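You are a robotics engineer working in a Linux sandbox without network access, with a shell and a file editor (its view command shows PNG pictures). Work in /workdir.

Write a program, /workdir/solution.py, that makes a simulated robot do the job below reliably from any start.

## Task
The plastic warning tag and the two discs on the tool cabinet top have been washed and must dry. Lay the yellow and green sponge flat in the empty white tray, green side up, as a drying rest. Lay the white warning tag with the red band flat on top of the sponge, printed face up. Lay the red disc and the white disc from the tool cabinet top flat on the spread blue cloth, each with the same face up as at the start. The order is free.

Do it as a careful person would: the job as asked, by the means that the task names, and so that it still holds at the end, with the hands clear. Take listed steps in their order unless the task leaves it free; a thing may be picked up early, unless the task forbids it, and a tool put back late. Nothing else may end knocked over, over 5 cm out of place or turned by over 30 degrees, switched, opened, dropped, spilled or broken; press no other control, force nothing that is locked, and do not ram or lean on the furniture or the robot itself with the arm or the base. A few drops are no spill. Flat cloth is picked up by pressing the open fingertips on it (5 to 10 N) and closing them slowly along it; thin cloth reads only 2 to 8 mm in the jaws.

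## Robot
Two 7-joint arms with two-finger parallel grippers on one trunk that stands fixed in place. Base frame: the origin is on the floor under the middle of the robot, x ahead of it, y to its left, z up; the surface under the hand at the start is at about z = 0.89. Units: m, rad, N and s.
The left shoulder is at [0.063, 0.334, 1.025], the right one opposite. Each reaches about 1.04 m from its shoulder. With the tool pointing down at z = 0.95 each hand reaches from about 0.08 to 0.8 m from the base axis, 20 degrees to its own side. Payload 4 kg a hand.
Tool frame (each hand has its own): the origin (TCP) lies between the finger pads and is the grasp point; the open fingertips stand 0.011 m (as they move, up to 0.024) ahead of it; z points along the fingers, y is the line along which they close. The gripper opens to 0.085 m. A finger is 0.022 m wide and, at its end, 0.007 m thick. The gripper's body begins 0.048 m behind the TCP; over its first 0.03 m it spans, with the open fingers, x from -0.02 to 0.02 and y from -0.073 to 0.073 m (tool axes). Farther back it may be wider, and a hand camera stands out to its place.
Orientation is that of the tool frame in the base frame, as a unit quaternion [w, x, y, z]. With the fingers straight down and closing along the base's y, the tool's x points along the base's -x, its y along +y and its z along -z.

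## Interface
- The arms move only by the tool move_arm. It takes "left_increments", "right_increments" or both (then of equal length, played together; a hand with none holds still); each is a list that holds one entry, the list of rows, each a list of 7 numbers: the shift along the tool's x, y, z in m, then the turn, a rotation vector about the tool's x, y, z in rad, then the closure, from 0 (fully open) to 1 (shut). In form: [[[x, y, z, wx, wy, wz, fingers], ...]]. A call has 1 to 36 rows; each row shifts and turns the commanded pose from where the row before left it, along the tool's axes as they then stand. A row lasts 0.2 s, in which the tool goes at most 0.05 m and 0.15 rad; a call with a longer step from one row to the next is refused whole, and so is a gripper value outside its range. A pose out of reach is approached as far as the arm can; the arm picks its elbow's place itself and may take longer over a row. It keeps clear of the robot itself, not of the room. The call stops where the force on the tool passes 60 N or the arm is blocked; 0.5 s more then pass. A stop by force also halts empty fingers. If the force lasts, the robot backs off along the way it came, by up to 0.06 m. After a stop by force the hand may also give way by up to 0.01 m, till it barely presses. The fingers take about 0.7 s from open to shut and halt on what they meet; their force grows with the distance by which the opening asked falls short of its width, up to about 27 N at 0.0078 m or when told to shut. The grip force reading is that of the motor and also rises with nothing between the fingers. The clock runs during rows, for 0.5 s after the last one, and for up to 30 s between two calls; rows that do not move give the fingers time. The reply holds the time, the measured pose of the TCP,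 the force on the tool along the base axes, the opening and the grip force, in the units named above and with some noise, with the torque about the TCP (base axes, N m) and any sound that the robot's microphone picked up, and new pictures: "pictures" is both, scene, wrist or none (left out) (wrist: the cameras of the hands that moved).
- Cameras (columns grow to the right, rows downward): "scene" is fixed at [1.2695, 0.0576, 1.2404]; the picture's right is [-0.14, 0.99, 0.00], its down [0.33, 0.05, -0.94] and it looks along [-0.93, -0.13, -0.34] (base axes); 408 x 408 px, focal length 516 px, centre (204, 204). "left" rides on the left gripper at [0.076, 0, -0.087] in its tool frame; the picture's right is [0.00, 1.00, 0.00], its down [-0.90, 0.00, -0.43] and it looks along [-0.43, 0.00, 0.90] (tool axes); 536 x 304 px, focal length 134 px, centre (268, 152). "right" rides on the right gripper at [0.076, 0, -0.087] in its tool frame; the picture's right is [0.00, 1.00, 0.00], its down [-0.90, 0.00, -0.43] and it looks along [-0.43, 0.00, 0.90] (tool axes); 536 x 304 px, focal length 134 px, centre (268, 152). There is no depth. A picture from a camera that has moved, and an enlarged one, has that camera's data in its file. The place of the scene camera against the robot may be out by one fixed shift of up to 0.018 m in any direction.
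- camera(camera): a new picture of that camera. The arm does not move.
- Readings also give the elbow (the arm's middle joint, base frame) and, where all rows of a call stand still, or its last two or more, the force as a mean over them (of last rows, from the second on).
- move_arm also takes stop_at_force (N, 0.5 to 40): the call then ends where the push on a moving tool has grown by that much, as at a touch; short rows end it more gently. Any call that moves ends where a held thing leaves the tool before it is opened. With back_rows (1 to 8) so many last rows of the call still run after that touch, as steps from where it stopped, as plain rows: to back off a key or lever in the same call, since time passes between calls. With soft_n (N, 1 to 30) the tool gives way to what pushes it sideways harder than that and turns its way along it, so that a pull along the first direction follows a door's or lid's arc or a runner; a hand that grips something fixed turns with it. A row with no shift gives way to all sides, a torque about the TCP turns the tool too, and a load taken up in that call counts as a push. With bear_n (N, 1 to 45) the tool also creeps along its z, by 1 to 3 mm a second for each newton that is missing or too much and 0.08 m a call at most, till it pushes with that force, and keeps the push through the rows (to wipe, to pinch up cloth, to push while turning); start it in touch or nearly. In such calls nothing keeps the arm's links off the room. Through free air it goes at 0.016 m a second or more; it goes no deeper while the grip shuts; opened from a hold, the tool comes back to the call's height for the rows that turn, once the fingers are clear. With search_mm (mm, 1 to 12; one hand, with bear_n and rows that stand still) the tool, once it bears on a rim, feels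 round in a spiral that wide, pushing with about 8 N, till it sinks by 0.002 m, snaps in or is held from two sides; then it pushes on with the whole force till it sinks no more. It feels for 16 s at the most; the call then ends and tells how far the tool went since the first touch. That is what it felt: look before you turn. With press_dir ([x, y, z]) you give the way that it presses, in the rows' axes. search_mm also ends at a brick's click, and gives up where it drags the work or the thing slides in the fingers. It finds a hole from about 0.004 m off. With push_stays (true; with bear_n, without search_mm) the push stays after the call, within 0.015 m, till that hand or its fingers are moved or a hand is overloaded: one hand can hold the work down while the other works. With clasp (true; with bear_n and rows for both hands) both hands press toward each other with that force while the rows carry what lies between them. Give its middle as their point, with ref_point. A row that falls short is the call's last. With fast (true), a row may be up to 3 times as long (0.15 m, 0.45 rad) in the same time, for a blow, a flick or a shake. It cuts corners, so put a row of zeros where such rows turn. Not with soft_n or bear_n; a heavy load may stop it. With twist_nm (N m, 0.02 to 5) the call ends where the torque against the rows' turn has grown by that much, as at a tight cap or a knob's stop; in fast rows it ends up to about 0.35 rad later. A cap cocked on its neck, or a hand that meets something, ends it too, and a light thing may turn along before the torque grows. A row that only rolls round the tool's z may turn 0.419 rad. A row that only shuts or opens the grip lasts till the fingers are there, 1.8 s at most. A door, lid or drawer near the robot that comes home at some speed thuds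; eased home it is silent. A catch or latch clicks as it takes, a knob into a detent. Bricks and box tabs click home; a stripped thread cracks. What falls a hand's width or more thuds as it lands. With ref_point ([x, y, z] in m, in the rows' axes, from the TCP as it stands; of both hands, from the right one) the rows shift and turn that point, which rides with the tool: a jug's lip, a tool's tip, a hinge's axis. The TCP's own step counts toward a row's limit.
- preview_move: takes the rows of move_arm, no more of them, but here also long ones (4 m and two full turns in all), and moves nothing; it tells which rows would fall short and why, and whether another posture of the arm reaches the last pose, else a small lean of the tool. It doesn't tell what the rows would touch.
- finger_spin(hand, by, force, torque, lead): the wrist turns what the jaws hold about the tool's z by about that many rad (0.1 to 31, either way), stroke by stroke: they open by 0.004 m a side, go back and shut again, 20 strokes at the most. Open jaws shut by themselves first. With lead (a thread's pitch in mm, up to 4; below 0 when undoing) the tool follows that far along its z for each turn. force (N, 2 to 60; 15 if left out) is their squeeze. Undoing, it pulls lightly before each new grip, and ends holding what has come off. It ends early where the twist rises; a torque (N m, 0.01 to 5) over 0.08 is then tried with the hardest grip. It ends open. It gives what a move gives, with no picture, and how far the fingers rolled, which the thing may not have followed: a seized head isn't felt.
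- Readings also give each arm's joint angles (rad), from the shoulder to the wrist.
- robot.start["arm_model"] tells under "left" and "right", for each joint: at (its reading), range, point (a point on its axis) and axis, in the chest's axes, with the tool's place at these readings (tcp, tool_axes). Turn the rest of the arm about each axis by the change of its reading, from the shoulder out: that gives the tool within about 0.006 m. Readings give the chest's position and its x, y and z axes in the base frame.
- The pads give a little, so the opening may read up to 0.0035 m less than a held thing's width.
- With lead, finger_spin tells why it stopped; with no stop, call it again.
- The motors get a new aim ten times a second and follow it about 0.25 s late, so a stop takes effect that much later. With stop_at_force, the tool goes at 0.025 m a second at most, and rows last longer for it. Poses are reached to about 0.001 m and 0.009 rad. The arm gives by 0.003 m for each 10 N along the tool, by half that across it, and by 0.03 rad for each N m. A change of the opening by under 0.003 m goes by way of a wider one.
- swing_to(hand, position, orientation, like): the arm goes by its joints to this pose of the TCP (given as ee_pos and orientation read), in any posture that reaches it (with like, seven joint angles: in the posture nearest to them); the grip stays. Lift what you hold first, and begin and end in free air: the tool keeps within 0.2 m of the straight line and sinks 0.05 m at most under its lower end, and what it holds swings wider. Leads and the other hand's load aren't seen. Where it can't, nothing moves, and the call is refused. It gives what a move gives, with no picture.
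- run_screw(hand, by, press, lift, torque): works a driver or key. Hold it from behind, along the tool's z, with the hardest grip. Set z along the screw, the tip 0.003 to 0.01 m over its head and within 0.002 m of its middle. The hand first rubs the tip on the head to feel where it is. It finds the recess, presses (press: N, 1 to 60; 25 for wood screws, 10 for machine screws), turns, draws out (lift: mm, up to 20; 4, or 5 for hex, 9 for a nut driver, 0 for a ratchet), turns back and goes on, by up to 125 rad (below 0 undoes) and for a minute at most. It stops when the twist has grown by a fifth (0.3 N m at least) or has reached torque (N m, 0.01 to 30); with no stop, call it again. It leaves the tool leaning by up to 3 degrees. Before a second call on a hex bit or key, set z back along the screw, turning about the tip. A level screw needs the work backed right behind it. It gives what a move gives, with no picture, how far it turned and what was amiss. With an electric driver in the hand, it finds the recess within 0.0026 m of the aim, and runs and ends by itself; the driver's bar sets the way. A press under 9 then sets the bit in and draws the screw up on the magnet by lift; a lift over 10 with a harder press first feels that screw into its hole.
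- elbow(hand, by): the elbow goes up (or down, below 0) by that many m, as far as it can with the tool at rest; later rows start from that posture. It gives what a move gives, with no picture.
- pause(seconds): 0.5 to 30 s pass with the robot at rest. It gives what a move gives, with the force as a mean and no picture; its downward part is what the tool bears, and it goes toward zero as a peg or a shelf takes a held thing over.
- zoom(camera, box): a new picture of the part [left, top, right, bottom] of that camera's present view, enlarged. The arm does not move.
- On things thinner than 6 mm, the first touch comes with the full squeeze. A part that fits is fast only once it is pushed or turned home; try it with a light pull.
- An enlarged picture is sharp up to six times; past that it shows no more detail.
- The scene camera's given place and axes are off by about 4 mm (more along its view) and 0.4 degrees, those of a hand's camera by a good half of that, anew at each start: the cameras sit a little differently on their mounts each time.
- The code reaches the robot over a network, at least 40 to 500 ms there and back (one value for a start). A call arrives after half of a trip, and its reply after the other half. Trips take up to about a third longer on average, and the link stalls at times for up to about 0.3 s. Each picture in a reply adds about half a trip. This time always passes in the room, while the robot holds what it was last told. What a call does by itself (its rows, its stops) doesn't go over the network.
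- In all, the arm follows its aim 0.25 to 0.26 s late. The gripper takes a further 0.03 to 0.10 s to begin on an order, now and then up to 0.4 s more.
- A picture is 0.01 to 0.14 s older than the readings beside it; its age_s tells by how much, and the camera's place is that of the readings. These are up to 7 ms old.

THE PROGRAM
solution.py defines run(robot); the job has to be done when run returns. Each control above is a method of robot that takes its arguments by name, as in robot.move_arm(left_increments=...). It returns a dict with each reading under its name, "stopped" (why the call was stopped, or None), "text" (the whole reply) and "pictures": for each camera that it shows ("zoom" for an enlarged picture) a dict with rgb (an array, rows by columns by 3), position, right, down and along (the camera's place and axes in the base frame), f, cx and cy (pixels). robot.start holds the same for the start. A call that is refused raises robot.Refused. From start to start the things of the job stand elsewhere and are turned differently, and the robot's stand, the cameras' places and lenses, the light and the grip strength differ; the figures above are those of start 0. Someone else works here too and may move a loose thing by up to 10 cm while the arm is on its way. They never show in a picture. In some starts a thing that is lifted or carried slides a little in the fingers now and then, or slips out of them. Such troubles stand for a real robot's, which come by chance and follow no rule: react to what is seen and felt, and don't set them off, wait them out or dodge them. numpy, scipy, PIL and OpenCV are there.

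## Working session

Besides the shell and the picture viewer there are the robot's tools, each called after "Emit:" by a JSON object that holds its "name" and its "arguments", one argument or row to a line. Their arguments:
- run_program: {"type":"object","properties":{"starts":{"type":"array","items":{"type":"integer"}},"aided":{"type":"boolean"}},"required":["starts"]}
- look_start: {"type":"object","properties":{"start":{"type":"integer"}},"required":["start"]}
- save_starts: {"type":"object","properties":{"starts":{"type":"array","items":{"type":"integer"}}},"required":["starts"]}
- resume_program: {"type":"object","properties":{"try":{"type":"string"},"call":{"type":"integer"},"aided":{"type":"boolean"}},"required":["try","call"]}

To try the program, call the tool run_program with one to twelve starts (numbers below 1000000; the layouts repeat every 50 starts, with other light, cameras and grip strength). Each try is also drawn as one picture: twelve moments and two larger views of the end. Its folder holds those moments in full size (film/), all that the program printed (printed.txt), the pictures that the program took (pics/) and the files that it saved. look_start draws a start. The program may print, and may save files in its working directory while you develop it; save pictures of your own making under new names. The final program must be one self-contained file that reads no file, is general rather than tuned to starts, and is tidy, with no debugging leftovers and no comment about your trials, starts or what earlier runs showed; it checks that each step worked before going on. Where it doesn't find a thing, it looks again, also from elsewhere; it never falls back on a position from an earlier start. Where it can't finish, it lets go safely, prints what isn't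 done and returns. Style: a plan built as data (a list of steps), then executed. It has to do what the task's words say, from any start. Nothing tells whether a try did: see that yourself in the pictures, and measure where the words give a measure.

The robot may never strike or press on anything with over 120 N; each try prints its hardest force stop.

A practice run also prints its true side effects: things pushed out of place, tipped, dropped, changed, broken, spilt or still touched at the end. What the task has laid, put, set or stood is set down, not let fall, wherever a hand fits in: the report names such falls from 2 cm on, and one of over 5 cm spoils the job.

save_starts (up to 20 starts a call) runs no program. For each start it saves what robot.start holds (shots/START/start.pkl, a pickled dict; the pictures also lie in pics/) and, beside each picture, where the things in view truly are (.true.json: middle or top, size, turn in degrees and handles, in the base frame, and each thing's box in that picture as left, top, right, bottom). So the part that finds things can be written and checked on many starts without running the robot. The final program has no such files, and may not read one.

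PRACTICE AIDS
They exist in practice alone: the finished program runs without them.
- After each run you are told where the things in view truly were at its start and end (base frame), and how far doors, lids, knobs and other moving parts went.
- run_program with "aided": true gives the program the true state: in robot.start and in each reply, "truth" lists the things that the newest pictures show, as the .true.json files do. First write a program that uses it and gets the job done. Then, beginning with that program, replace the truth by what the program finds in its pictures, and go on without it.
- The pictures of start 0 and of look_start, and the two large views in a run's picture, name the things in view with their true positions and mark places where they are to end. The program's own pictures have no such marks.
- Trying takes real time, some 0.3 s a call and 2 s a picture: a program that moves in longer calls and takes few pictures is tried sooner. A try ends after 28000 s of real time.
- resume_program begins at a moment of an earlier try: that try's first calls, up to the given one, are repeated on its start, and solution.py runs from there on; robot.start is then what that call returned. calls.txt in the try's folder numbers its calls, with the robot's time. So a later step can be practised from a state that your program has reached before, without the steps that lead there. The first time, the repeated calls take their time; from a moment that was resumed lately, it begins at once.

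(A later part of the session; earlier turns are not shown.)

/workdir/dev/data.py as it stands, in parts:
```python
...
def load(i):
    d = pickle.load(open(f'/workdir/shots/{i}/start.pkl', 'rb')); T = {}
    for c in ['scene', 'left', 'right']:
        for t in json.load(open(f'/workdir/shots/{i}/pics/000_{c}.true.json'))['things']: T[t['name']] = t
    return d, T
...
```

View /workdir/pics/a.png

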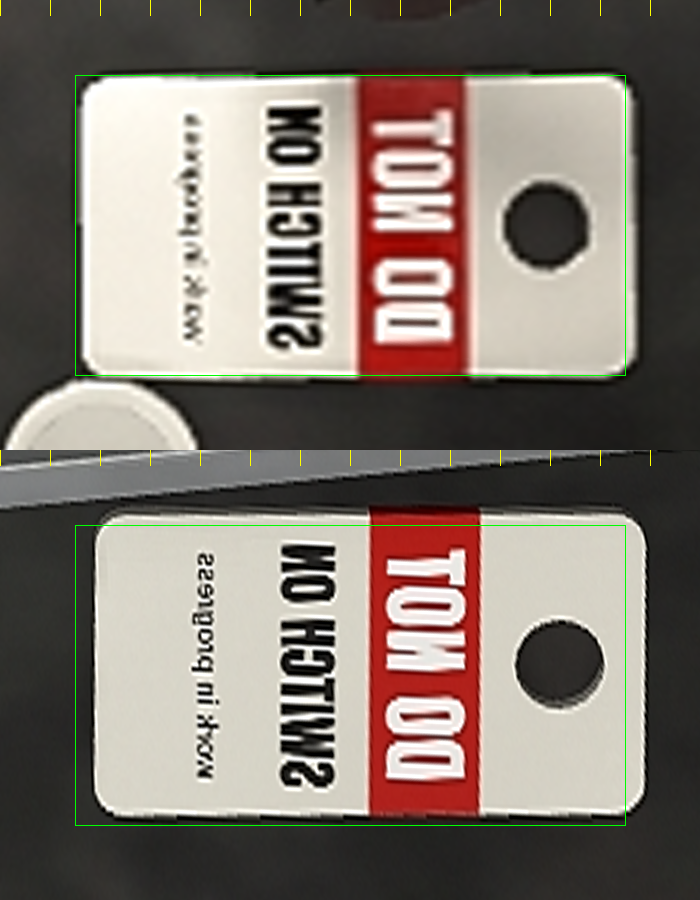

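```bash
cd /workdir && ls && ls dev runs && cat dev/base.py && cat dev/kin.py && cat dev/data.py && cat solution.py
```

```text
dev
pics
runs
shots
solution.py
start0
dev:
base.py
col.py
data.py
kin.py
mont.py

runs:
003_start0
004_start1
005_start1
006_start1
007_start1
008_start1
008_start12
008_start17
009_start0
import numpy as np, pickle, json
from scipy.spatial.transform import Rotation as Rot
np.set_printoptions(precision=4, suppress=True)
SH = {'left': np.array([0.06, 0.33, 1.025]), 'right': np.array([0.06, -0.33, 1.025])}
def ori(yaw, lean=(0, 0)):
    return Rot.from_rotvec([lean[1], -lean[0], 0]) * Rot.from_euler('z', yaw) * Rot.from_quat([0, 1, 0, 0])
def tip(w):
    return 0.011 + np.sqrt(0.0575**2 - (0.037 - (0.085 - w) / 2)**2) - 0.044
def cl(w): return float(np.clip(1 - w / 0.0853, 0, 1))
def az(h, p): return np.arctan2(p[1] - SH[h][1], p[0] - SH[h][0])
class H:
    def __init__(s, robot):
        s.r = robot; s.last = dict(robot.start); s.grip = {'left': 0., 'right': 0.}; s.truth = {}; s.note(robot.start); s.aim = {h: s.state(h) for h in SH}
    def note(s, rep):
        s.last.update({k: v for k, v in rep.items()})
        for x in rep.get('truth') or []: s.truth[x['name']] = x
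        return rep
    def pose(s, h):
        q = s.last[h + '_orientation']
        return np.array(s.last[h + '_ee_pos']), Rot.from_quat([q[1], q[2], q[3], q[0]])
    def state(s, h):
        p, R = s.pose(h); z = R.apply([0, 0, 1]); a = np.arccos(np.clip(-z[2], -1, 1)); n = np.hypot(z[0], z[1])
        lean = z[:2] / max(n, 1e-9) * a
        x = (Rot.from_rotvec([lean[1], -lean[0], 0]).inv() * R).apply([-1, 0, 0])
        return np.array([*p, s.unwrap(h, p, np.arctan2(x[1], x[0])), *lean])
    def unwrap(s, h, p, yaw): return az(h, p) + (yaw - az(h, p)) % (2 * np.pi)
    def rows(s, h, p1, yaw=None, lean=None, grip=None, step=0.04, n=None):
        a = s.aim[h]; b = a.copy(); b[:3] = p1; s.aim[h] = b
        if yaw is not None: b[3] = s.unwrap(h, p1, yaw)
        if lean is not None: b[4:] = lean
        if n is None: n = int(max(1, np.ceil(np.linalg.norm(b[:3] - a[:3]) / step), np.ceil(np.linalg.norm(b[3:] - a[3:]) / 0.13)))
        if grip is not None: s.grip[h] = grip
        S = np.linspace(a, b, n + 1); out = []
        for u, v in zip(S, S[1:]):
            Ru, Rv = ori(u[3], u[4:]), ori(v[3], v[4:])
            out.append([*map(float, Ru.inv().apply(v[:3] - u[:3])), *map(float, (Ru.inv() * Rv).as_rotvec()), float(s.grip[h])])
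        return out
    def send(s, h, rows, tag='', **kw):
        rep = s.note(s.r.move_arm(**{h + '_increments': [rows]}, **kw))
        s.show(h, rep, tag)
        if rep['stopped'] or 'bear_n' in kw:
            m = s.state(h); s.aim[h][2] = m[2] - 0.0003 * max(0, rep.get(h + '_mean force', rep[h + '_force'])[2])
            if rep['stopped'] and 'measured' in rep['stopped']: s.aim[h] = m
        return rep
    def show(s, h, rep, tag=''):
        extra = {k: v for k, v in rep.items() if k not in ('stopped', 'text', 't', 'truth', 'pictures') and not k.startswith(('left_', 'right_', 'chest')) and 'joints allow' not in k}
        print(f"{tag:8s} t={rep['t']:.1f}", h[0], s.state(h)[:3], 'err', ((s.state(h) - s.aim[h]) * 1000).round(1), 'F', rep.get(h + '_mean force', rep[h + '_force']), 'T', rep[h + '_torque'], 'w', rep[h + '_opening'], 'g', rep[h + '_gripper_force'], (rep['stopped'] or '')[:70], [v for k, v in extra.items() if not k.startswith('stopped')] or '')
    def go(s, h, p, yaw=None, lean=None, grip=None, step=0.04, tag='', n=None, **kw):
        rows = s.rows(h, p, yaw, lean, grip, step, n)
        while len(rows) > 36:
            s.send(h, rows[:36], tag); rows = rows[36:]
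        return s.send(h, rows, tag, **kw)
    def still(s, h, n=3, grip=None, tag='still', **kw):
        if grip is not None: s.grip[h] = grip
        return s.send(h, [[0, 0, 0, 0, 0, 0, s.grip[h]]] * n, tag, **kw)
    def peek(s, p, half=40, cam='scene'):
        c = s.r.start['pictures']['scene']; d = np.array(p) - c['position']
        u = c['cx'] + c['f'] * d @ c['right'] / (d @ c['along']); v = c['cy'] + c['f'] * d @ c['down'] / (d @ c['along'])
        u = int(np.clip(u, half, 408 - half)); v = int(np.clip(v, half, 408 - half))
        return s.note(s.r.zoom(camera='scene', box=[u - half, v - half, u + half, v + half]))
import numpy as np
from scipy.spatial.transform import Rotation as Rot
def axrot(a, t):
    K = np.array([[0, -a[2], a[1]], [a[2], 0, -a[0]], [-a[1], a[0], 0]])
    return np.eye(3) + np.sin(t) * K + (1 - np.cos(t)) * K @ K
class Arm:
    def __init__(s, start, h):
        m = start['arm_model'][h]; c = np.array(start['chest position']); C = np.array(start['chest axes']).T
        s.q0 = np.array(m['at']); s.lim = np.array(m['range'])
        s.pt = np.array(m['point']) @ C.T + c; s.ax = np.array(m['axis']) @ C.T; s.ax /= np.linalg.norm(s.ax, axis=1)[:, None]
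        s.tcp = C @ np.array(m['tcp']) + c; s.R = C @ np.array(m['tool_axes']).T
    def fk(s, q):
        R = np.eye(3); t = np.zeros(3); P = []; A = []
        for i in range(7):
            p = R @ s.pt[i] + t; a = R @ s.ax[i]; P.append(p); A.append(a)
            Q = axrot(a, q[i] - s.q0[i]); R = Q @ R; t = Q @ (t - p) + p
        return R @ s.tcp + t, R @ s.R, np.array(P), np.array(A)
import pickle, json, numpy as np, cv2
def load(i):
    d = pickle.load(open(f'/workdir/shots/{i}/start.pkl', 'rb')); T = {}
    for c in ['scene', 'left', 'right']:
        for t in json.load(open(f'/workdir/shots/{i}/pics/000_{c}.true.json'))['things']: T[t['name']] = t
    return d, T
def proj(c, P):
    d = np.asarray(P) - c['position']; z = d @ c['along']
    return np.stack([c['cx'] + c['f'] * (d @ c['right']) / z, c['cy'] + c['f'] * (d @ c['down']) / z], -1)
def pic(path):
    c = {k: np.array(v) if isinstance(v, list) else v for k, v in json.load(open(path[:-4] + '.json')).items()}
    c['rgb'] = cv2.imread(path)[:, :, ::-1].copy(); return c
exec(open('/workdir/dev/base.py').read())
def U(a): return np.array([np.cos(a), np.sin(a), 0])
def grip_at(c, yaw, L, z, w):
    return np.array([c[0], c[1], z + 0.011 * np.sin(np.linalg.norm(L))]) - ori(yaw, L).apply([0, 0, 1]) * tip(w)
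def run(robot):
    A = H(robot); h = 'left'
    A.go('right', [0.33, -0.35, 1.17])
    A.go(h, [0.5, 0.05, 1.15])
    c = np.array(A.truth['sponge']['centre']); yaw = np.radians(184)
    A.go(h, [c[0], c[1], 0.98], yaw, tag='hover', pictures='wrist')
    c = np.array(A.truth['sponge']['centre'])
    A.go(h, [c[0], c[1], 0.918], tag='low', pictures='wrist')
    for w in [0.066, 0.06, 0.056, 0.052, 0.048]:
        A.still(h, grip=cl(w), tag=f'w{w}')
    A.peek(c, 50)
    A.go(h, [c[0], c[1], 0.958], step=0.01, tag='lift', pictures='wrist')
    A.peek(c + [0, 0, 0.04], 50); print(A.truth['sponge'])
    A.go(h, [0.46, -0.03, 0.958], np.radians(270), step=0.02, tag='carry', pictures='wrist'); print(A.truth['sponge'])
    A.go(h, [0.46, -0.03, 0.93], step=0.02, tag='down')
    A.go(h, [0.46, -0.03, 0.905], step=0.001, stop_at_force=1.5, tag='set')
    A.still(h); A.peek([0.46, -0.03, 0.92], 50)
    A.still(h, grip=cl(0.075))
    A.go(h, [0.46, -0.03, 0.99], tag='up', pictures='wrist'); print(A.truth['sponge'])
    # drag
    t = A.truth['warning tag']; c = np.array(t['centre']); a = az(h, c); L = np.radians(22) * U(a)[:2]
    A.go(h, grip_at(c, a + np.pi, L, 0.93, 0.03), a + np.pi, L, grip=cl(0.03), tag='over', pictures='wrist')
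    t = A.truth['warning tag']; c = np.array(t['centre']) + 0.008 * U(a)
    A.go(h, grip_at(c, a + np.pi, L, 0.898, 0.03), tag='low')
    A.go(h, grip_at(c, a + np.pi, L, 0.885, 0.03), step=0.001, stop_at_force=2, tag='touch')
    A.go(h, A.aim[h][:3] - [0, 0, 0.002], n=2, tag='press'); A.still(h)
    for k in range(3):
        A.go(h, A.aim[h][:3] - 0.025 * U(a) * [1, 1, 0] , step=0.005, tag='drag', pictures='wrist'); print(A.truth['warning tag'])
    A.go(h, A.aim[h][:3] + [0, 0, 0.03], tag='up', pictures='wrist'); print(A.truth['warning tag'])
    # pinch
    t = A.truth['warning tag']; c = np.array(t['centre']); a = np.radians(t['yaw'] - 90); L = np.radians(17) * U(a)[:2]; yaw = a + np.pi; c = c + 0.009 * U(a)
    A.go(h, grip_at(c, yaw, L, 0.92, 0.07), yaw, L, grip=cl(0.07), tag='over', pictures='wrist')
    A.go(h, grip_at(c, yaw, L, 0.896, 0.07), tag='low')
    A.go(h, grip_at(c, yaw, L, 0.885, 0.07), step=0.001, stop_at_force=2, tag='touch')
    A.go(h, A.aim[h][:3] - [0, 0, 0.0015], n=2)
    A.go(h, A.aim[h][:3] - ori(yaw, L).apply([0, 0, 1]) * (tip(0.06) - tip(0.07)), grip=cl(0.054), n=3); A.still(h)
    A.go(h, A.aim[h][:3] + [0, 0, 0.02], step=0.004, tag='lift', pictures='wrist'); print(A.truth['warning tag'])
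    s = np.array(A.truth['sponge']['centre']); a = -np.pi / 2; L = np.radians(17) * U(a)[:2]; yaw = a + np.pi; s = s + 0.009 * U(a)
    A.go(h, grip_at([0.6, s[1]], yaw, L, 0.935, 0.06), yaw, L, step=0.02, tag='carry')
    A.go(h, grip_at(s, yaw, L, 0.935, 0.06), yaw, L, step=0.02, tag='carry', pictures='wrist'); print(A.truth['warning tag'])
    A.go(h, grip_at(s, yaw, L, 0.915, 0.06), step=0.001, stop_at_force=1.5, tag='set')
    A.still(h, pictures='wrist'); A.peek(s + [0, 0, 0.02], 50); print(A.truth['warning tag'])
    A.still(h, grip=cl(0.074))
    A.go(h, A.aim[h][:3] + [0, 0, 0.06], step=0.01, tag='up', pictures='wrist'); print(A.truth['warning tag'], A.truth['sponge']); A.peek(s + [0, 0, 0.02], 50)
    # disc
    c = np.array(A.truth['red disc']['centre']); yaw = np.radians(120); L = np.zeros(2)
    A.go(h, grip_at(c, yaw, L, 0.95, 0.06), yaw, L, grip=cl(0.055), tag='over', pictures='wrist'); c = np.array(A.truth['red disc']['centre'])
    A.go(h, grip_at(c, yaw, L, 0.897, 0.055), tag='low')
    A.go(h, grip_at(c, yaw, L, 0.885, 0.055), step=0.001, stop_at_force=2, tag='touch')
    A.go(h, A.aim[h][:3] + [0, 0, tip(0.04) - tip(0.055)], grip=cl(0.032), n=3); A.still(h)
    A.go(h, A.aim[h][:3] + [0, 0, 0.02], step=0.005, tag='lift')
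    A.go(h, grip_at([0.6, -0.13], yaw, L, 0.91, 0.04), step=0.02, tag='carry', pictures='wrist')
    A.go(h, grip_at([0.6, -0.13], yaw, L, 0.885, 0.04), step=0.001, stop_at_force=1.5, tag='set')
    A.still(h); A.peek([0.6, -0.13, 0.9], 40)
    A.still(h, grip=cl(0.052))
    A.go(h, A.aim[h][:3] + [0, 0, 0.06], step=0.01, tag='up', pictures='wrist'); print(A.truth['red disc'], A.truth['microfibre cloth']); A.peek([0.6, -0.13, 0.9], 40)
```

View /workdir/start0/pics/000_scene.png

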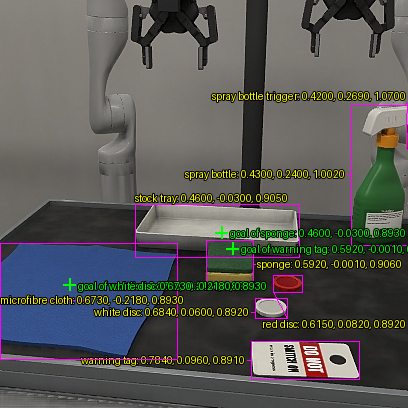

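```bash
cd /workdir && cat runs/009_start0/printed.txt | cut -c1-260 | head -70; cat shots/0/pics/000_scene.true.json | head -c 2500
```

```text
         t=2.3 r [ 0.3313 -0.3493  1.1677] err [    1.3     0.7    -2.3 -6281.2    -0.      2. ] F [0.1, 0.3, 0.9] T [-0.01, -0.01, -0.01] w 0.0852 g 0.0  
         t=4.4 l [0.5009 0.051  1.1518] err [ 0.9  1.   1.8  0.  -2.   2. ] F [-1.2, 0.0, 1.6] T [0.04, 0.01, 0.01] w 0.0853 g 0.0  
hover    t=10.3 l [ 0.5922 -0.0011  0.9801] err [ 0.2 -0.1  0.1  4.2  1.9  4.1] F [0.3, 0.1, -0.3] T [-0.01, 0.0, 0.0] w 0.0853 g 0.1  
low      t=11.8 l [ 0.5909 -0.0011  0.9172] err [-1.1 -0.1 -0.8 -1.8  1.9  2.1] F [0.7, 0.2, 0.3] T [0.03, 0.01, 0.02] w 0.0853 g 0.1  
w0.066   t=13.7 l [ 0.5908 -0.0011  0.917 ] err [-1.2 -0.1 -1.   0.2  1.9  2.1] F [-0.08, -0.04, -0.06] T [-0.01, 0.0, -0.01] w 0.0663 g 0.1  
w0.06    t=15.7 l [ 0.5909 -0.0012  0.9177] err [-1.1 -0.2 -0.3  0.2  3.9  2.1] F [-0.17, 0.07, 0.89] T [0.0, 0.0, 0.0] w 0.0594 g 3.2  
w0.056   t=17.4 l [ 0.5907 -0.001   0.9177] err [-1.3  0.  -0.3  0.2  3.9  2.1] F [0.02, 0.18, 1.9] T [0.0, -0.01, 0.0] w 0.0574 g 4.2  
w0.052   t=19.1 l [ 0.5907 -0.0011  0.918 ] err [-1.3 -0.1  0.  -1.8  3.9  2.1] F [0.03, -0.16, 2.89] T [-0.01, 0.0, -0.01] w 0.0531 g 5.8  
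w0.048   t=20.8 l [ 0.5908 -0.001   0.9185] err [-1.2  0.   0.5 -1.8  3.9  2.1] F [0.28, 0.02, 3.22] T [-0.01, 0.01, 0.03] w 0.0496 g 6.1  
lift     t=23.1 l [ 0.5923 -0.0006  0.9586] err [0.3 0.4 0.6 0.2 3.9 2.1] F [-0.3, -0.1, 0.3] T [-0.04, 0.0, -0.02] w 0.0494 g 5.5  
{'name': 'sponge', 'centre': [0.594, -0.001, 0.943], 'corners': [[0.548, 0.027, 0.93], [0.552, -0.034, 0.93], [0.639, -0.029, 0.93], [0.636, 0.033, 0.93]], 'top_z': 0.959}
carry    t=27.1 l [ 0.4594 -0.03    0.9592] err [-0.6  0.   1.2 -1.4 -2.8  0. ] F [0.2, 0.2, 0.8] T [-0.01, 0.01, 0.02] w 0.0494 g 5.6  
{'name': 'sponge', 'centre': [0.46, -0.029, 0.944], 'corners': [[0.429, 0.015, 0.931], [0.429, -0.073, 0.931], [0.491, -0.072, 0.931], [0.49, 0.015, 0.931]], 'top_z': 0.96}
down     t=28.6 l [ 0.46   -0.0285  0.9299] err [ 0.   1.5 -0.1 -1.4 -1.4  1.4] F [-0.3, 0.1, 0.1] T [0.0, 0.01, 0.02] w 0.0494 g 5.9  
set      t=31.1 l [ 0.4601 -0.0297  0.9247] err [ 0.1  0.3 19.7 -1.4 -1.4  1.4] F [0.9, 0.2, 1.3] T [-0.01, -0.02, 0.02] w 0.0494 g 5.7 stopped in row 8 (left hand): the force on the tool changed by as much 
still    t=32.6 l [ 0.4601 -0.0298  0.9249] err [ 0.1  0.2  0.6 -1.4 -1.4  1.4] F [0.31, -0.52, 0.81] T [-0.02, 0.01, -0.03] w 0.0494 g 5.8  
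still    t=35.0 l [ 0.4601 -0.0298  0.9249] err [ 0.1  0.2  0.6 -1.4 -1.4  1.4] F [0.26, -0.12, 0.14] T [0.02, 0.01, 0.0] w 0.075 g 0.0  
up       t=36.6 l [ 0.459  -0.0298  0.9894] err [-1.   0.2 -0.6 -1.4  0.   0. ] F [-0.2, 0.8, -0.7] T [0.0, 0.0, -0.01] w 0.075 g 0.0  
{'name': 'sponge', 'centre': [0.46, -0.029, 0.91], 'corners': [[0.43, 0.016, 0.897], [0.43, -0.074, 0.911], [0.49, -0.074, 0.897], [0.49, 0.016, 0.897]], 'top_z': 0.926}
over     t=40.7 l [0.7745 0.0996 0.9556] err [-1.   0.9 -0.5  1.7 -2.   6.1] F [0.5, 0.6, 0.3] T [-0.02, 0.0, 0.01] w 0.0298 g 0.1  
low      t=42.1 l [0.782  0.0941 0.9234] err [-1.2 -2.2 -0.7  5.8 -2.   4.9] F [-0.8, 0.7, -1.3] T [0.03, -0.01, -0.01] w 0.0298 g 0.0  
touch    t=45.0 l [0.7822 0.0963 0.9173] err [-1.   0.   6.2  3.7 -0.2  4.2] F [-0.5, -0.2, 0.5] T [-0.02, 0.0, 0.02] w 0.0298 g 0.4 stopped in row 10 (left hand): the force on the tool changed by as muc 
press    t=46.3 l [0.7827 0.0963 0.9171] err [-0.5  0.   2.   3.7  3.4  1.6] F [-0.9, 0.2, 4.5] T [0.0, 0.02, -0.03] w 0.0298 g 0.3  
still    t=47.9 l [0.7827 0.0963 0.9171] err [-0.5  0.   2.   3.7  3.4  1.6] F [-0.64, -0.1, 3.5] T [-0.02, -0.01, 0.0] w 0.0298 g 0.2  
drag     t=49.7 l [0.7595 0.1039 0.9173] err [ 0.1 -0.1  2.1  3.7  3.4  1.6] F [1.2, 0.0, 3.7] T [-0.02, 0.01, 0.04] w 0.0298 g 0.6  
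{'name': 'warning tag', 'centre': [0.763, 0.102, 0.891], 'size': [0.06, 0.11, 0.002], 'yaw': 5.0, 'tilt': 0, 'foot_top_z': [0.89, 0.892]}
drag     t=52.0 l [0.7353 0.1114 0.9173] err [-0.3 -0.2  2.1  3.7  3.4  1.6] F [1.6, 0.7, 2.9] T [0.03, -0.01, 0.0] w 0.0298 g 0.3  
{'name': 'warning tag', 'centre': [0.741, 0.109, 0.891], 'size': [0.06, 0.11, 0.002], 'yaw': 6.0, 'tilt': 0, 'foot_top_z': [0.89, 0.892]}
drag     t=54.3 l [0.7101 0.1187 0.9173] err [-1.7 -0.6  2.1  5.8  3.9  4. ] F [0.1, 0.3, 3.3] T [-0.03, 0.02, 0.01] w 0.0298 g 0.8  
{'name': 'warning tag', 'centre': [0.718, 0.116, 0.891], 'size': [0.06, 0.11, 0.002], 'yaw': 7.0, 'tilt': 0, 'foot_top_z': [0.89, 0.892]}
up       t=55.7 l [0.7097 0.1176 0.9468] err [-2.1 -1.7  1.6  3.7 -0.2  4.2] F [0.1, 0.3, 0.0] T [-0.03, 0.04, -0.02] w 0.0298 g 0.1  
{'name': 'warning tag', 'centre': [0.717, 0.116, 0.891], 'size': [0.06, 0.11, 0.002], 'yaw': 7.0, 'tilt': 0, 'foot_top_z': [0.89, 0.891]}
over     t=58.8 l [0.7154 0.1115 0.9386] err [-2.1 -0.3 -0.3  0.9  6.3 -2.9] F [0.2, 0.5, 0.4] T [0.01, 0.03, 0.0] w 0.0696 g 0.1  
low      t=60.1 l [0.7157 0.112  0.9167] err [-1.8  0.2  1.8  6.6  1.2  2.5] F [0.4, -0.6, 1.6] T [0.03, -0.03, 0.04] w 0.0696 g 0.1  
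touch    t=62.6 l [0.7172 0.113  0.9087] err [-0.3  1.2  4.8  5.1  2.2  4.1] F [0.4, -0.6, -0.4] T [-0.01, -0.01, -0.01] w 0.0696 g 0.1 stopped in row 8 (left hand): the force on the tool changed by as much 
         t=63.9 l [0.7161 0.113  0.9088] err [-1.4  1.2  1.6  5.1  2.2  4.1] F [0.4, 1.0, 2.4] T [0.04, -0.05, 0.03] w 0.0702 g 0.6  
         t=65.6 l [0.7162 0.113  0.9116] err [-1.2  0.4  1.9  6.6  1.2  2.5] F [-0.1, -0.9, 2.3] T [-0.03, 0.02, 0.04] w 0.0598 g 16.1  
still    t=67.1 l [0.716  0.1135 0.9116] err [-1.4  0.9  1.9  6.6  1.2  2.5] F [0.36, -1.0, 2.71] T [-0.05, 0.03, 0.01] w 0.0598 g 15.8  
lift     t=69.2 l [0.7165 0.1126 0.9315] err [-0.9  0.   1.8  3.7  2.1  3.9] F [0.0, 0.1, -0.5] T [-0.03, -0.03, 0.03] w 0.0598 g 15.4  
{'name': 'warning tag', 'centre': [0.716, 0.115, 0.911], 'size': [0.06, 0.11, 0.002], 'yaw': 8.0, 'tilt': 0, 'foot_top_z': [0.91, 0.912]}
carry    t=72.3 l [ 0.5996 -0.031   0.9562] err [-0.4  1.4 -0.2  1.4  3.   4.3] F [0.0, 0.2, -0.1] T [-0.04, 0.0, 0.02] w 0.0598 g 15.4  
carry    t=74.2 l [ 0.5201 -0.0339  0.9581] err [60.1 -1.5  1.7 -5.7 -3.7 -4.3] F [-1.4, -1.0, -0.2] T [0.11, -0.13, 0.0] w 0.054 g 0.0 stopped in row 6 (left hand): the held thing left the tool; the comman 
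{'name': 'warning tag', 'centre': [0.565, -0.026, 0.891], 'size': [0.06, 0.11, 0.002], 'yaw': 2.0, 'tilt': 0, 'foot_top_z': [0.89, 0.892]}
set      t=82.5 l [ 0.4897 -0.0324  0.9475] err [29.7  0.  11.1  8.6  2.7  1.4] F [0.2, -0.2, 0.0] T [0.01, 0.01, 0.0] w 0.0536 g 0.0  
set      t=86.4 l [ 0.478  -0.0322  0.9434] err [18.   0.2  7.  11.4  3.1  1.4] F [0.2, 0.4, 1.3] T [0.05, 0.06, 0.01] w 0.0536 g 0.2 stopped in row 15 (left hand): the force on the tool changed by as muc 
still    t=88.0 l [ 0.4778 -0.0322  0.9433] err [17.8  0.2  0.3 11.4  3.1  1.4] F [0.04, -0.06, 1.85] T [0.0, 0.06, -0.01] w 0.0536 g 0.2  
{'name': 'warning tag', 'centre': [0.565, -0.026, 0.891], 'size': [0.06, 0.11, 0.002], 'yaw': 2.0, 'tilt': 0, 'foot_top_z': [0.89, 0.892]}
still    t=90.4 l [ 0.478  -0.0321  0.9424] err [18.   0.3 -0.6 10.   1.5  0.2] F [0.17, 0.01, 0.74] T [0.0, 0.01, 0.03] w 0.0738 g 0.1  
up       t=92.5 l [ 0.479  -0.0331  1.0027] err [19.  -0.7 -0.3 11.4  3.1  1.4] F [0.6, 0.0, -0.3] T [-0.03, 0.01, -0.02] w 0.0738 g 0.0  
{'name': 'warning tag', 'centre': [0.565, -0.026, 0.891], 'size': [0.06, 0.11, 0.002], 'yaw': 2.0, 'tilt': 0, 'foot_top_z': [0.89, 0.892]} {'name': 'sponge', 'centre': [0.429, -0.026, 0.91], 'corners': [[0.399, 0.018, 0.897], [0.4, -0.071, 0.911], [0.46, -0.07
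over     t=95.1 l [0.6337 0.0837 0.9685] err [18.7  1.7 -0.5  4.4 -2.5  3.7] F [-0.3, 0.0, 0.1] T [0.04, 0.01, 0.03] w 0.0547 g 0.1  
low      t=96.6 l [0.6324 0.0842 0.9159] err [17.4  2.2 -1.2  1.7 -1.5  5.5] F [0.0, 0.4, 0.1] T [0.06, -0.03, -0.03] w 0.0547 g 0.1  
touch    t=98.9 l [0.6328 0.0833 0.915 ] err [17.8  1.3  9.9  1.7 -1.5  5.5] F [0.0, 0.5, 1.6] T [-0.02, 0.01, -0.02] w 0.0547 g 0.5 stopped in row 7 (left hand): the force on the tool changed by as much 
         t=100.8 l [0.6333 0.0827 0.9182] err [18.3  0.7  1.2  1.7 -2.5  3.7] F [-0.4, 0.1, 3.1] T [0.0, 0.07, 0.01] w 0.0319 g 0.5  
still    t=102.4 l [0.6334 0.0826 0.9182] err [18.4  0.6  1.2  1.7 -2.5  3.7] F [-0.08, 0.45, 3.15] T [-0.03, 0.06, -0.02] w 0.0319 g 0.4  
lift     t=104.2 l [0.6333 0.0828 0.9374] err [18.3  0.8  0.4  1.7  0.3  4.5] F [0.5, -0.2, 0.4] T [-0.02, 0.0, 0.02] w 0.0319 g 0.1  
carry    t=107.6 l [ 0.6205 -0.0949  0.9325] err [20.5 35.1 -0.1  7.2  7.4  5. ] F [0.7, -0.4, 0.7] T [-0.01, -0.01, 0.03] w 0.0319 g 0.1  ['row 10 (row 10: joint 4 at its end (1 is at the shoulder); short by 0.014 m and 0.0 rad)']
set      t=112.3 l [ 0.6197 -0.0952  0.9178] err [19.7 34.8 10.2  7.2  6.5  3.2] F [0.6, 0.7, 1.0] T [0.05, -0.01, -0.02] w 0.0319 g 0.2 stopped in row 18 (left hand): the force on the tool changed by as muc 
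still    t=113.8 l [ 0.6197 -0.0952  0.9178] err [19.7 34.8  0.3  7.2  6.5  3.2] F [-0.27, 0.17, 1.06] T [0.0, -0.02, 0.04] w 0.0319 g 0.3  
still    t=116.0 l [ 0.6198 -0.0952  0.9178] err [19.8 34.8  0.3  7.2  6.5  3.2] F [0.2, 0.05, 0.23] T [-0.02, -0.01, 0.0] w 0.0519 g 0.0  
up       t=117.9 l [ 0.6184 -0.0955  0.9427] err [ 18.4  34.5 -34.8   4.4  11.7   0.2] F [-0.9, 0.0, 0.7] T [0.0, 0.0, -0.03] w 0.0519 g 0.0  ['row 4 (row 4: joint 4 at its end (1 is at the shoulder); short by 0.009 m and 0.0 rad)']
{'name': 'red disc', 'centre': [0.625, 0.086, 0.892], 'size': [0.04, 0.04, 0.005], 'yaw': -162.0, 'tilt': 0, 'foot_top_z': [0.89, 0.895]} {'name': 'microfibre cloth', 'centre': [0.671, -0.218, 0.893], 'corners': [[0.543, -0.09, 0.893], [0.545, -0.349, 0.894], 
{"time_s": 0.0, "things": [{"name": "sponge", "centre": [0.592, -0.001, 0.906], "corners": [[0.545, 0.026, 0.907], [0.549, -0.034, 0.893], [0.639, -0.028, 0.893], [0.635, 0.032, 0.893]], "top_z": 0.922, "box": [206, 240, 253, 289]}, {"name": "white stock tray", "top": [0.46, -0.03, 0.893], "size": [0.244, 0.124], "yaw": 90.0}, {"name": "warning tag", "centre": [0.784, 0.096, 0.891], "size": [0.06, 0.11, 0.002], "yaw": 5.0, "tilt": 0, "foot_top_z": [0.89, 0.891], "box": [251, 341, 359, 379]}, {"name": "red disc", "centre": [0.615, 0.082, 0.892], "size": [0.04, 0.04, 0.005], "yaw": -161.0, "tilt": 0, "foot_top_z": [0.89, 0.895], "box": [273, 275, 302, 292]}, {"name": "microfibre cloth", "centre": [0.673, -0.218, 0.893], "corners": [[0.548, -0.088, 0.893], [0.544, -0.347, 0.894], [0.807, -0.355, 0.893], [0.811, -0.095, 0.893]], "top_z": 0.895, "box": [0, 243, 177, 359]}, {"name": "white disc", "centre": [0.684, 0.06, 0.892], "size": [0.04, 0.04, 0.005], "yaw": 55.0, "tilt": 0, "foot_top_z": [0.89, 0.895], "box": [255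, 298, 287, 318]}, {"name": "spray bottle trigger", "centre": [0.42, 0.269, 1.07], "handles": [[0.417, 0.275, 1.065]], "moves": "turns", "axis": [-0.94, -0.34, 0.0], "pivot": [0.421, 0.265, 1.093], "now": -0.0, "shut_open": [0.0, 20.0], "box": [406, 124, 408, 149]}, {"name": "spray bottle", "centre": [0.43, 0.24, 1.002], "size": [0.099, 0.052, 0.225], "yaw": -70.0, "tilt": 0, "foot_top_z": [0.89, 1.115], "box": [351, 105, 408, 245]}, {"name": "stock tray", "centre": [0.46, -0.03, 0.905], "size": [0.26, 0.14, 0.03], "yaw": 90.0, "tilt": 0, "foot_top_z": [0.89, 0.92], "box": [135, 204, 299, 257]}]}
```

```bash
cd /workdir && cat > dev/lay.py <<'E'
import sys; sys.path.insert(0,'/workdir/dev')
from data import *
for i in range(40):
    d,T=load(i)
    s=f'{i:2d} '
    for n,k in [('stock tray','T'),('microfibre cloth','C'),('sponge','S'),('warning tag','G'),('red disc','R'),('white disc','W'),('spray bottle','B')]:
        if n in T:
            c=T[n]['centre']; s+=f"{k}({c[0]:.2f},{c[1]:+.2f}" + (f",{T[n].get('yaw',0):4.0f}" if k in 'TSGC' else '')+') '
        else: s+=k+'(--) '
    print(s, 'L',np.round(d['left_ee_pos'],2),'R',np.round(d['right_ee_pos'],2))
E
python3 dev/lay.py
```

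```text
 0 T(0.46,-0.03,  90) C(0.67,-0.22,   0) S(0.59,-0.00,   0) G(0.78,+0.10,   5) R(0.61,+0.08) W(0.68,+0.06) B(0.43,+0.24)  L [0.34 0.16 1.19] R [ 0.36 -0.12  1.17]
 1 T(0.38,-0.17,  86) C(0.62,-0.27,   0) S(0.46,+0.07,   0) G(0.68,+0.12,  26) R(0.59,-0.03) W(0.65,+0.04) B(0.38,+0.19)  L [0.44 0.14 1.12] R [ 0.43 -0.17  1.14]
 2 T(0.38,-0.07, -90) C(0.62,-0.17,   0) S(0.51,+0.23,   0) G(0.61,+0.28,  16) R(0.62,+0.11) W(0.71,+0.08) B(0.38,+0.29)  L [0.37 0.27 1.16] R [ 0.45 -0.08  1.12]
 3 T(0.41,-0.03,  90) C(0.62,-0.22,   0) S(0.57,+0.08,   0) G(0.65,+0.21, -13) R(0.58,-0.04) W(0.71,+0.01) B(0.38,+0.24)  L [0.42 0.2  1.16] R [ 0.34 -0.15  1.19]
 4 T(0.41,+0.02,  88) C(0.62,-0.22,   0) S(0.59,+0.19,   0) G(0.72,+0.19, -74) R(0.57,+0.03) W(0.65,+0.06) B(0.38,+0.24)  L [0.4  0.22 1.17] R [ 0.35 -0.14  1.2 ]
 5 T(0.41,+0.02,  90) C(0.62,-0.17,   0) S(0.59,+0.24,   0) G(0.73,+0.29,  22) R(0.68,+0.06) W(0.75,+0.07) B(0.38,+0.29)  L [0.34 0.17 1.21] R [ 0.37 -0.09  1.15]
 6 T(0.40,-0.17, -85) C(0.62,-0.22,   0) S(0.64,+0.28,   0) G(0.69,+0.14, -52) R(0.54,+0.06) W(0.69,+0.01) B(0.38,+0.24)  L [0.34 0.16 1.2 ] R [ 0.44 -0.13  1.12]
 7 T(0.39,-0.09, -89) C(0.62,-0.27,   0) S(0.61,+0.24,   0) G(0.73,+0.18,  -8) R(0.54,-0.08) W(0.60,-0.07) B(0.38,+0.19)  L [0.42 0.19 1.16] R [ 0.41 -0.21  1.16]
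 8 T(0.41,-0.03,  90) C(0.62,-0.22,   0) S(0.52,+0.28,   0) G(0.70,+0.10,  90) R(0.60,+0.04) W(0.76,-0.05) B(0.38,+0.24)  L [0.42 0.18 1.11] R [ 0.36 -0.11  1.17]
 9 T(0.41,-0.03,  90) C(0.62,-0.22,   0) S(0.58,+0.27,   0) G(0.64,+0.17, 114) R(0.61,-0.05) W(0.72,-0.03) B(0.38,+0.24)  L [0.41 0.2  1.14] R [ 0.43 -0.17  1.13]
10 T(0.42,-0.21,  91) C(0.67,-0.27,   0) S(0.73,+0.19,   0) G(0.69,+0.05, -11) R(0.59,-0.04) W(0.71,-0.10) B(0.43,+0.19)  L [0.33 0.55 1.15] R [ 0.39 -0.25  1.14]
11 T(0.38,-0.06, -95) C(0.62,-0.27,   0) S(0.54,+0.15,   0) G(0.68,+0.07, -78) R(0.54,+0.03) W(0.74,-0.01) B(0.38,+0.19)  L [0.43 0.17 1.11] R [ 0.43 -0.15  1.08]
12 T(0.40,-0.01,  93) C(0.62,-0.27,   0) S(0.55,+0.17,   0) G(0.66,+0.05,-115) R(0.53,-0.01) W(0.69,-0.03) B(0.38,+0.19)  L [0.43 0.15 1.12] R [ 0.41 -0.2   1.12]
13 T(0.41,-0.03,  90) C(0.62,-0.22,   0) S(0.60,+0.26,   0) G(0.71,-0.03,  95) R(0.58,+0.02) W(0.72,+0.08) B(0.38,+0.24)  L [0.4  0.23 1.18] R [ 0.35 -0.13  1.16]
14 T(0.46,-0.03,  90) C(0.67,-0.22,   0) S(0.76,+0.06,   0) G(0.73,+0.20,-165) R(0.63,+0.02) W(0.70,-0.03) B(0.43,+0.24)  L [0.41 0.21 1.17] R [ 0.36 -0.12  1.19]
15 T(0.41,-0.03,  90) C(0.62,-0.22,   0) S(0.62,+0.26,   0) G(0.61,+0.09,-108) R(0.59,-0.04) W(0.70,-0.04) B(0.38,+0.24)  L [0.31 0.57 1.13] R [ 0.43 -0.16  1.12]
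16 T(0.37,-0.08, -87) C(0.62,-0.27,   0) S(0.50,+0.18,   0) G(0.70,+0.03, -86) R(0.53,-0.06) W(0.71,-0.06) B(0.38,+0.19)  L [0.43 0.17 1.14] R [ 0.43 -0.16  1.14]
17 T(0.38,-0.04,  95) C(0.62,-0.27,   0) S(0.53,+0.14,   0) G(0.65,+0.14, -81) R(0.56,-0.00) W(0.72,+0.07) B(0.38,+0.19)  L [0.42 0.18 1.1 ] R [ 0.34 -0.16  1.2 ]
18 T(0.41,-0.03,  90) C(0.62,-0.22,   0) S(0.73,+0.21,   0) G(0.68,+0.11,  19) R(0.56,-0.05) W(0.70,-0.04) B(0.38,+0.24)  L [0.31 0.57 1.14] R [ 0.41 -0.2   1.12]
19 T(0.41,-0.08,  90) C(0.62,-0.27,   0) S(0.56,+0.07,   0) G(0.70,+0.19, -21) R(0.59,-0.02) W(0.72,-0.00) B(0.38,+0.19)  L [0.44 0.15 1.11] R [ 0.4  -0.23  1.12]
20 T(0.41,-0.03,  90) C(0.62,-0.22,   0) S(0.54,+0.24,   0) G(0.68,+0.22,-155) R(0.56,+0.14) W(0.70,+0.03) B(0.38,+0.24)  L [0.41 0.22 1.13] R [ 0.44 -0.12  1.12]
21 T(0.41,+0.02,  90) C(0.62,-0.17,   0) S(0.56,+0.32,   0) G(0.66,+0.22, -14) R(0.61,+0.02) W(0.70,+0.07) B(0.38,+0.29)  L [0.41 0.2  1.16] R [ 0.44 -0.14  1.13]
22 T(0.41,+0.02,  90) C(0.62,-0.17,   0) S(0.71,+0.27,   0) G(0.55,+0.29,-143) R(0.56,+0.13) W(0.73,+0.13) B(0.38,+0.29)  L [0.26 0.61 1.15] R [ 0.45 -0.11  1.11]
23 T(0.44,-0.10, 101) C(0.67,-0.27,   0) S(0.56,+0.22,   0) G(0.74,+0.09, -57) R(0.59,-0.03) W(0.64,+0.10) B(0.43,+0.19)  L [0.36 0.12 1.18] R [ 0.35 -0.14  1.16]
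24 T(0.46,-0.03,  90) C(0.67,-0.22,   0) S(0.55,+0.24,   0) G(0.70,+0.12, 141) R(0.59,-0.03) W(0.75,-0.02) B(0.43,+0.24)  L [0.49 0.24 1.12] R [ 0.36 -0.12  1.19]
25 T(0.40,+0.05, -89) C(0.62,-0.17,   0) S(0.53,+0.31,   0) G(0.67,+0.04,  78) R(0.54,+0.12) W(0.70,+0.13) B(0.38,+0.29)  L [0.39 0.25 1.14] R [ 0.44 -0.14  1.12]
26 T(0.39,-0.08,  83) C(0.62,-0.27,   0) S(0.67,+0.19,   0) G(0.58,+0.06,  15) R(0.67,+0.07) W(0.69,-0.04) B(0.38,+0.19)  L [0.44 0.14 1.12] R [ 0.34 -0.15  1.19]
27 T(0.41,-0.03,  90) C(0.62,-0.22,   0) S(0.57,+0.27,   0) G(0.71,+0.15,-109) R(0.59,+0.02) W(0.72,-0.03) B(0.38,+0.24)  L [0.42 0.19 1.1 ] R [ 0.44 -0.14  1.08]
28 T(0.39,-0.19,-101) C(0.62,-0.27,   0) S(0.53,+0.14,   0) G(0.69,+0.17, 118) R(0.54,-0.04) W(0.66,-0.02) B(0.38,+0.19)  L [0.36 0.12 1.18] R [ 0.43 -0.18  1.13]
29 T(0.46,-0.08,  90) C(0.67,-0.27,   0) S(0.78,+0.20,   0) G(0.76,+0.08,  86) R(0.61,-0.08) W(0.77,-0.01) B(0.43,+0.19)  L [0.32 0.56 1.13] R [ 0.34 -0.17  1.2 ]
30 T(0.41,-0.03,  90) C(0.62,-0.22,   0) S(0.61,+0.26,   0) G(0.71,+0.14, 130) R(0.56,-0.03) W(0.69,+0.04) B(0.38,+0.24)  L [0.42 0.18 1.11] R [ 0.44 -0.14  1.13]
31 T(0.41,-0.08,  90) C(0.62,-0.27,   0) S(0.71,+0.17,   0) G(0.54,+0.13,-175) R(0.54,+0.03) W(0.73,-0.04) B(0.38,+0.19)  L [0.42 0.19 1.11] R [ 0.35 -0.14  1.18]
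32 T(--) C(0.58,+0.22,   0) S(0.63,-0.19,   0) G(0.51,-0.21, -28) R(0.59,-0.06) W(0.45,+0.02) B(--)  L [0.35 0.14 1.19] R [ 0.4  -0.22  1.16]
33 T(0.40,-0.13, -93) C(0.62,-0.27,   0) S(0.53,+0.10,   0) G(0.69,+0.12,  41) R(0.57,+0.02) W(0.72,-0.10) B(0.38,+0.19)  L [0.35 0.13 1.16] R [ 0.43 -0.18  1.1 ]
34 T(0.41,-0.03,  90) C(0.62,-0.22,   0) S(0.55,+0.23,   0) G(0.57,+0.10, -33) R(0.54,-0.03) W(0.65,+0.08) B(0.38,+0.24)  L [0.41 0.21 1.15] R [ 0.42 -0.19  1.13]
35 T(0.41,-0.03,  90) C(0.62,-0.22,   0) S(0.55,+0.21,   0) G(0.70,+0.18, 168) R(0.60,-0.03) W(0.70,+0.00) B(0.38,+0.24)  L [0.4  0.22 1.1 ] R [ 0.44 -0.14  1.13]
36 T(0.41,-0.08,  90) C(0.62,-0.27,   0) S(0.50,+0.20,   0) G(0.67,+0.15, -50) R(0.55,+0.01) W(0.72,-0.07) B(0.38,+0.19)  L [0.48 0.25 1.12] R [ 0.41 -0.21  1.17]
37 T(0.46,-0.16,  91) C(0.67,-0.27,   0) S(0.57,+0.13,   0) G(0.73,-0.10,  91) R(0.60,+0.01) W(0.69,+0.01) B(0.43,+0.19)  L [0.44 0.13 1.13] R [ 0.41 -0.22  1.17]
38 T(0.41,-0.03,  90) C(0.62,-0.22,   0) S(0.51,+0.21,   0) G(0.64,+0.23, 177) R(0.60,-0.02) W(0.69,+0.11) B(0.38,+0.24)  L [0.47 0.28 1.1 ] R [ 0.44 -0.12  1.1 ]
39 T(0.41,+0.02,  90) C(0.62,-0.17,   0) S(0.50,+0.28,   0) G(0.70,+0.21,-152) R(0.53,+0.03) W(0.61,+0.13) B(0.38,+0.29)  L [0.41 0.21 1.13] R [ 0.37 -0.07  1.17]
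```

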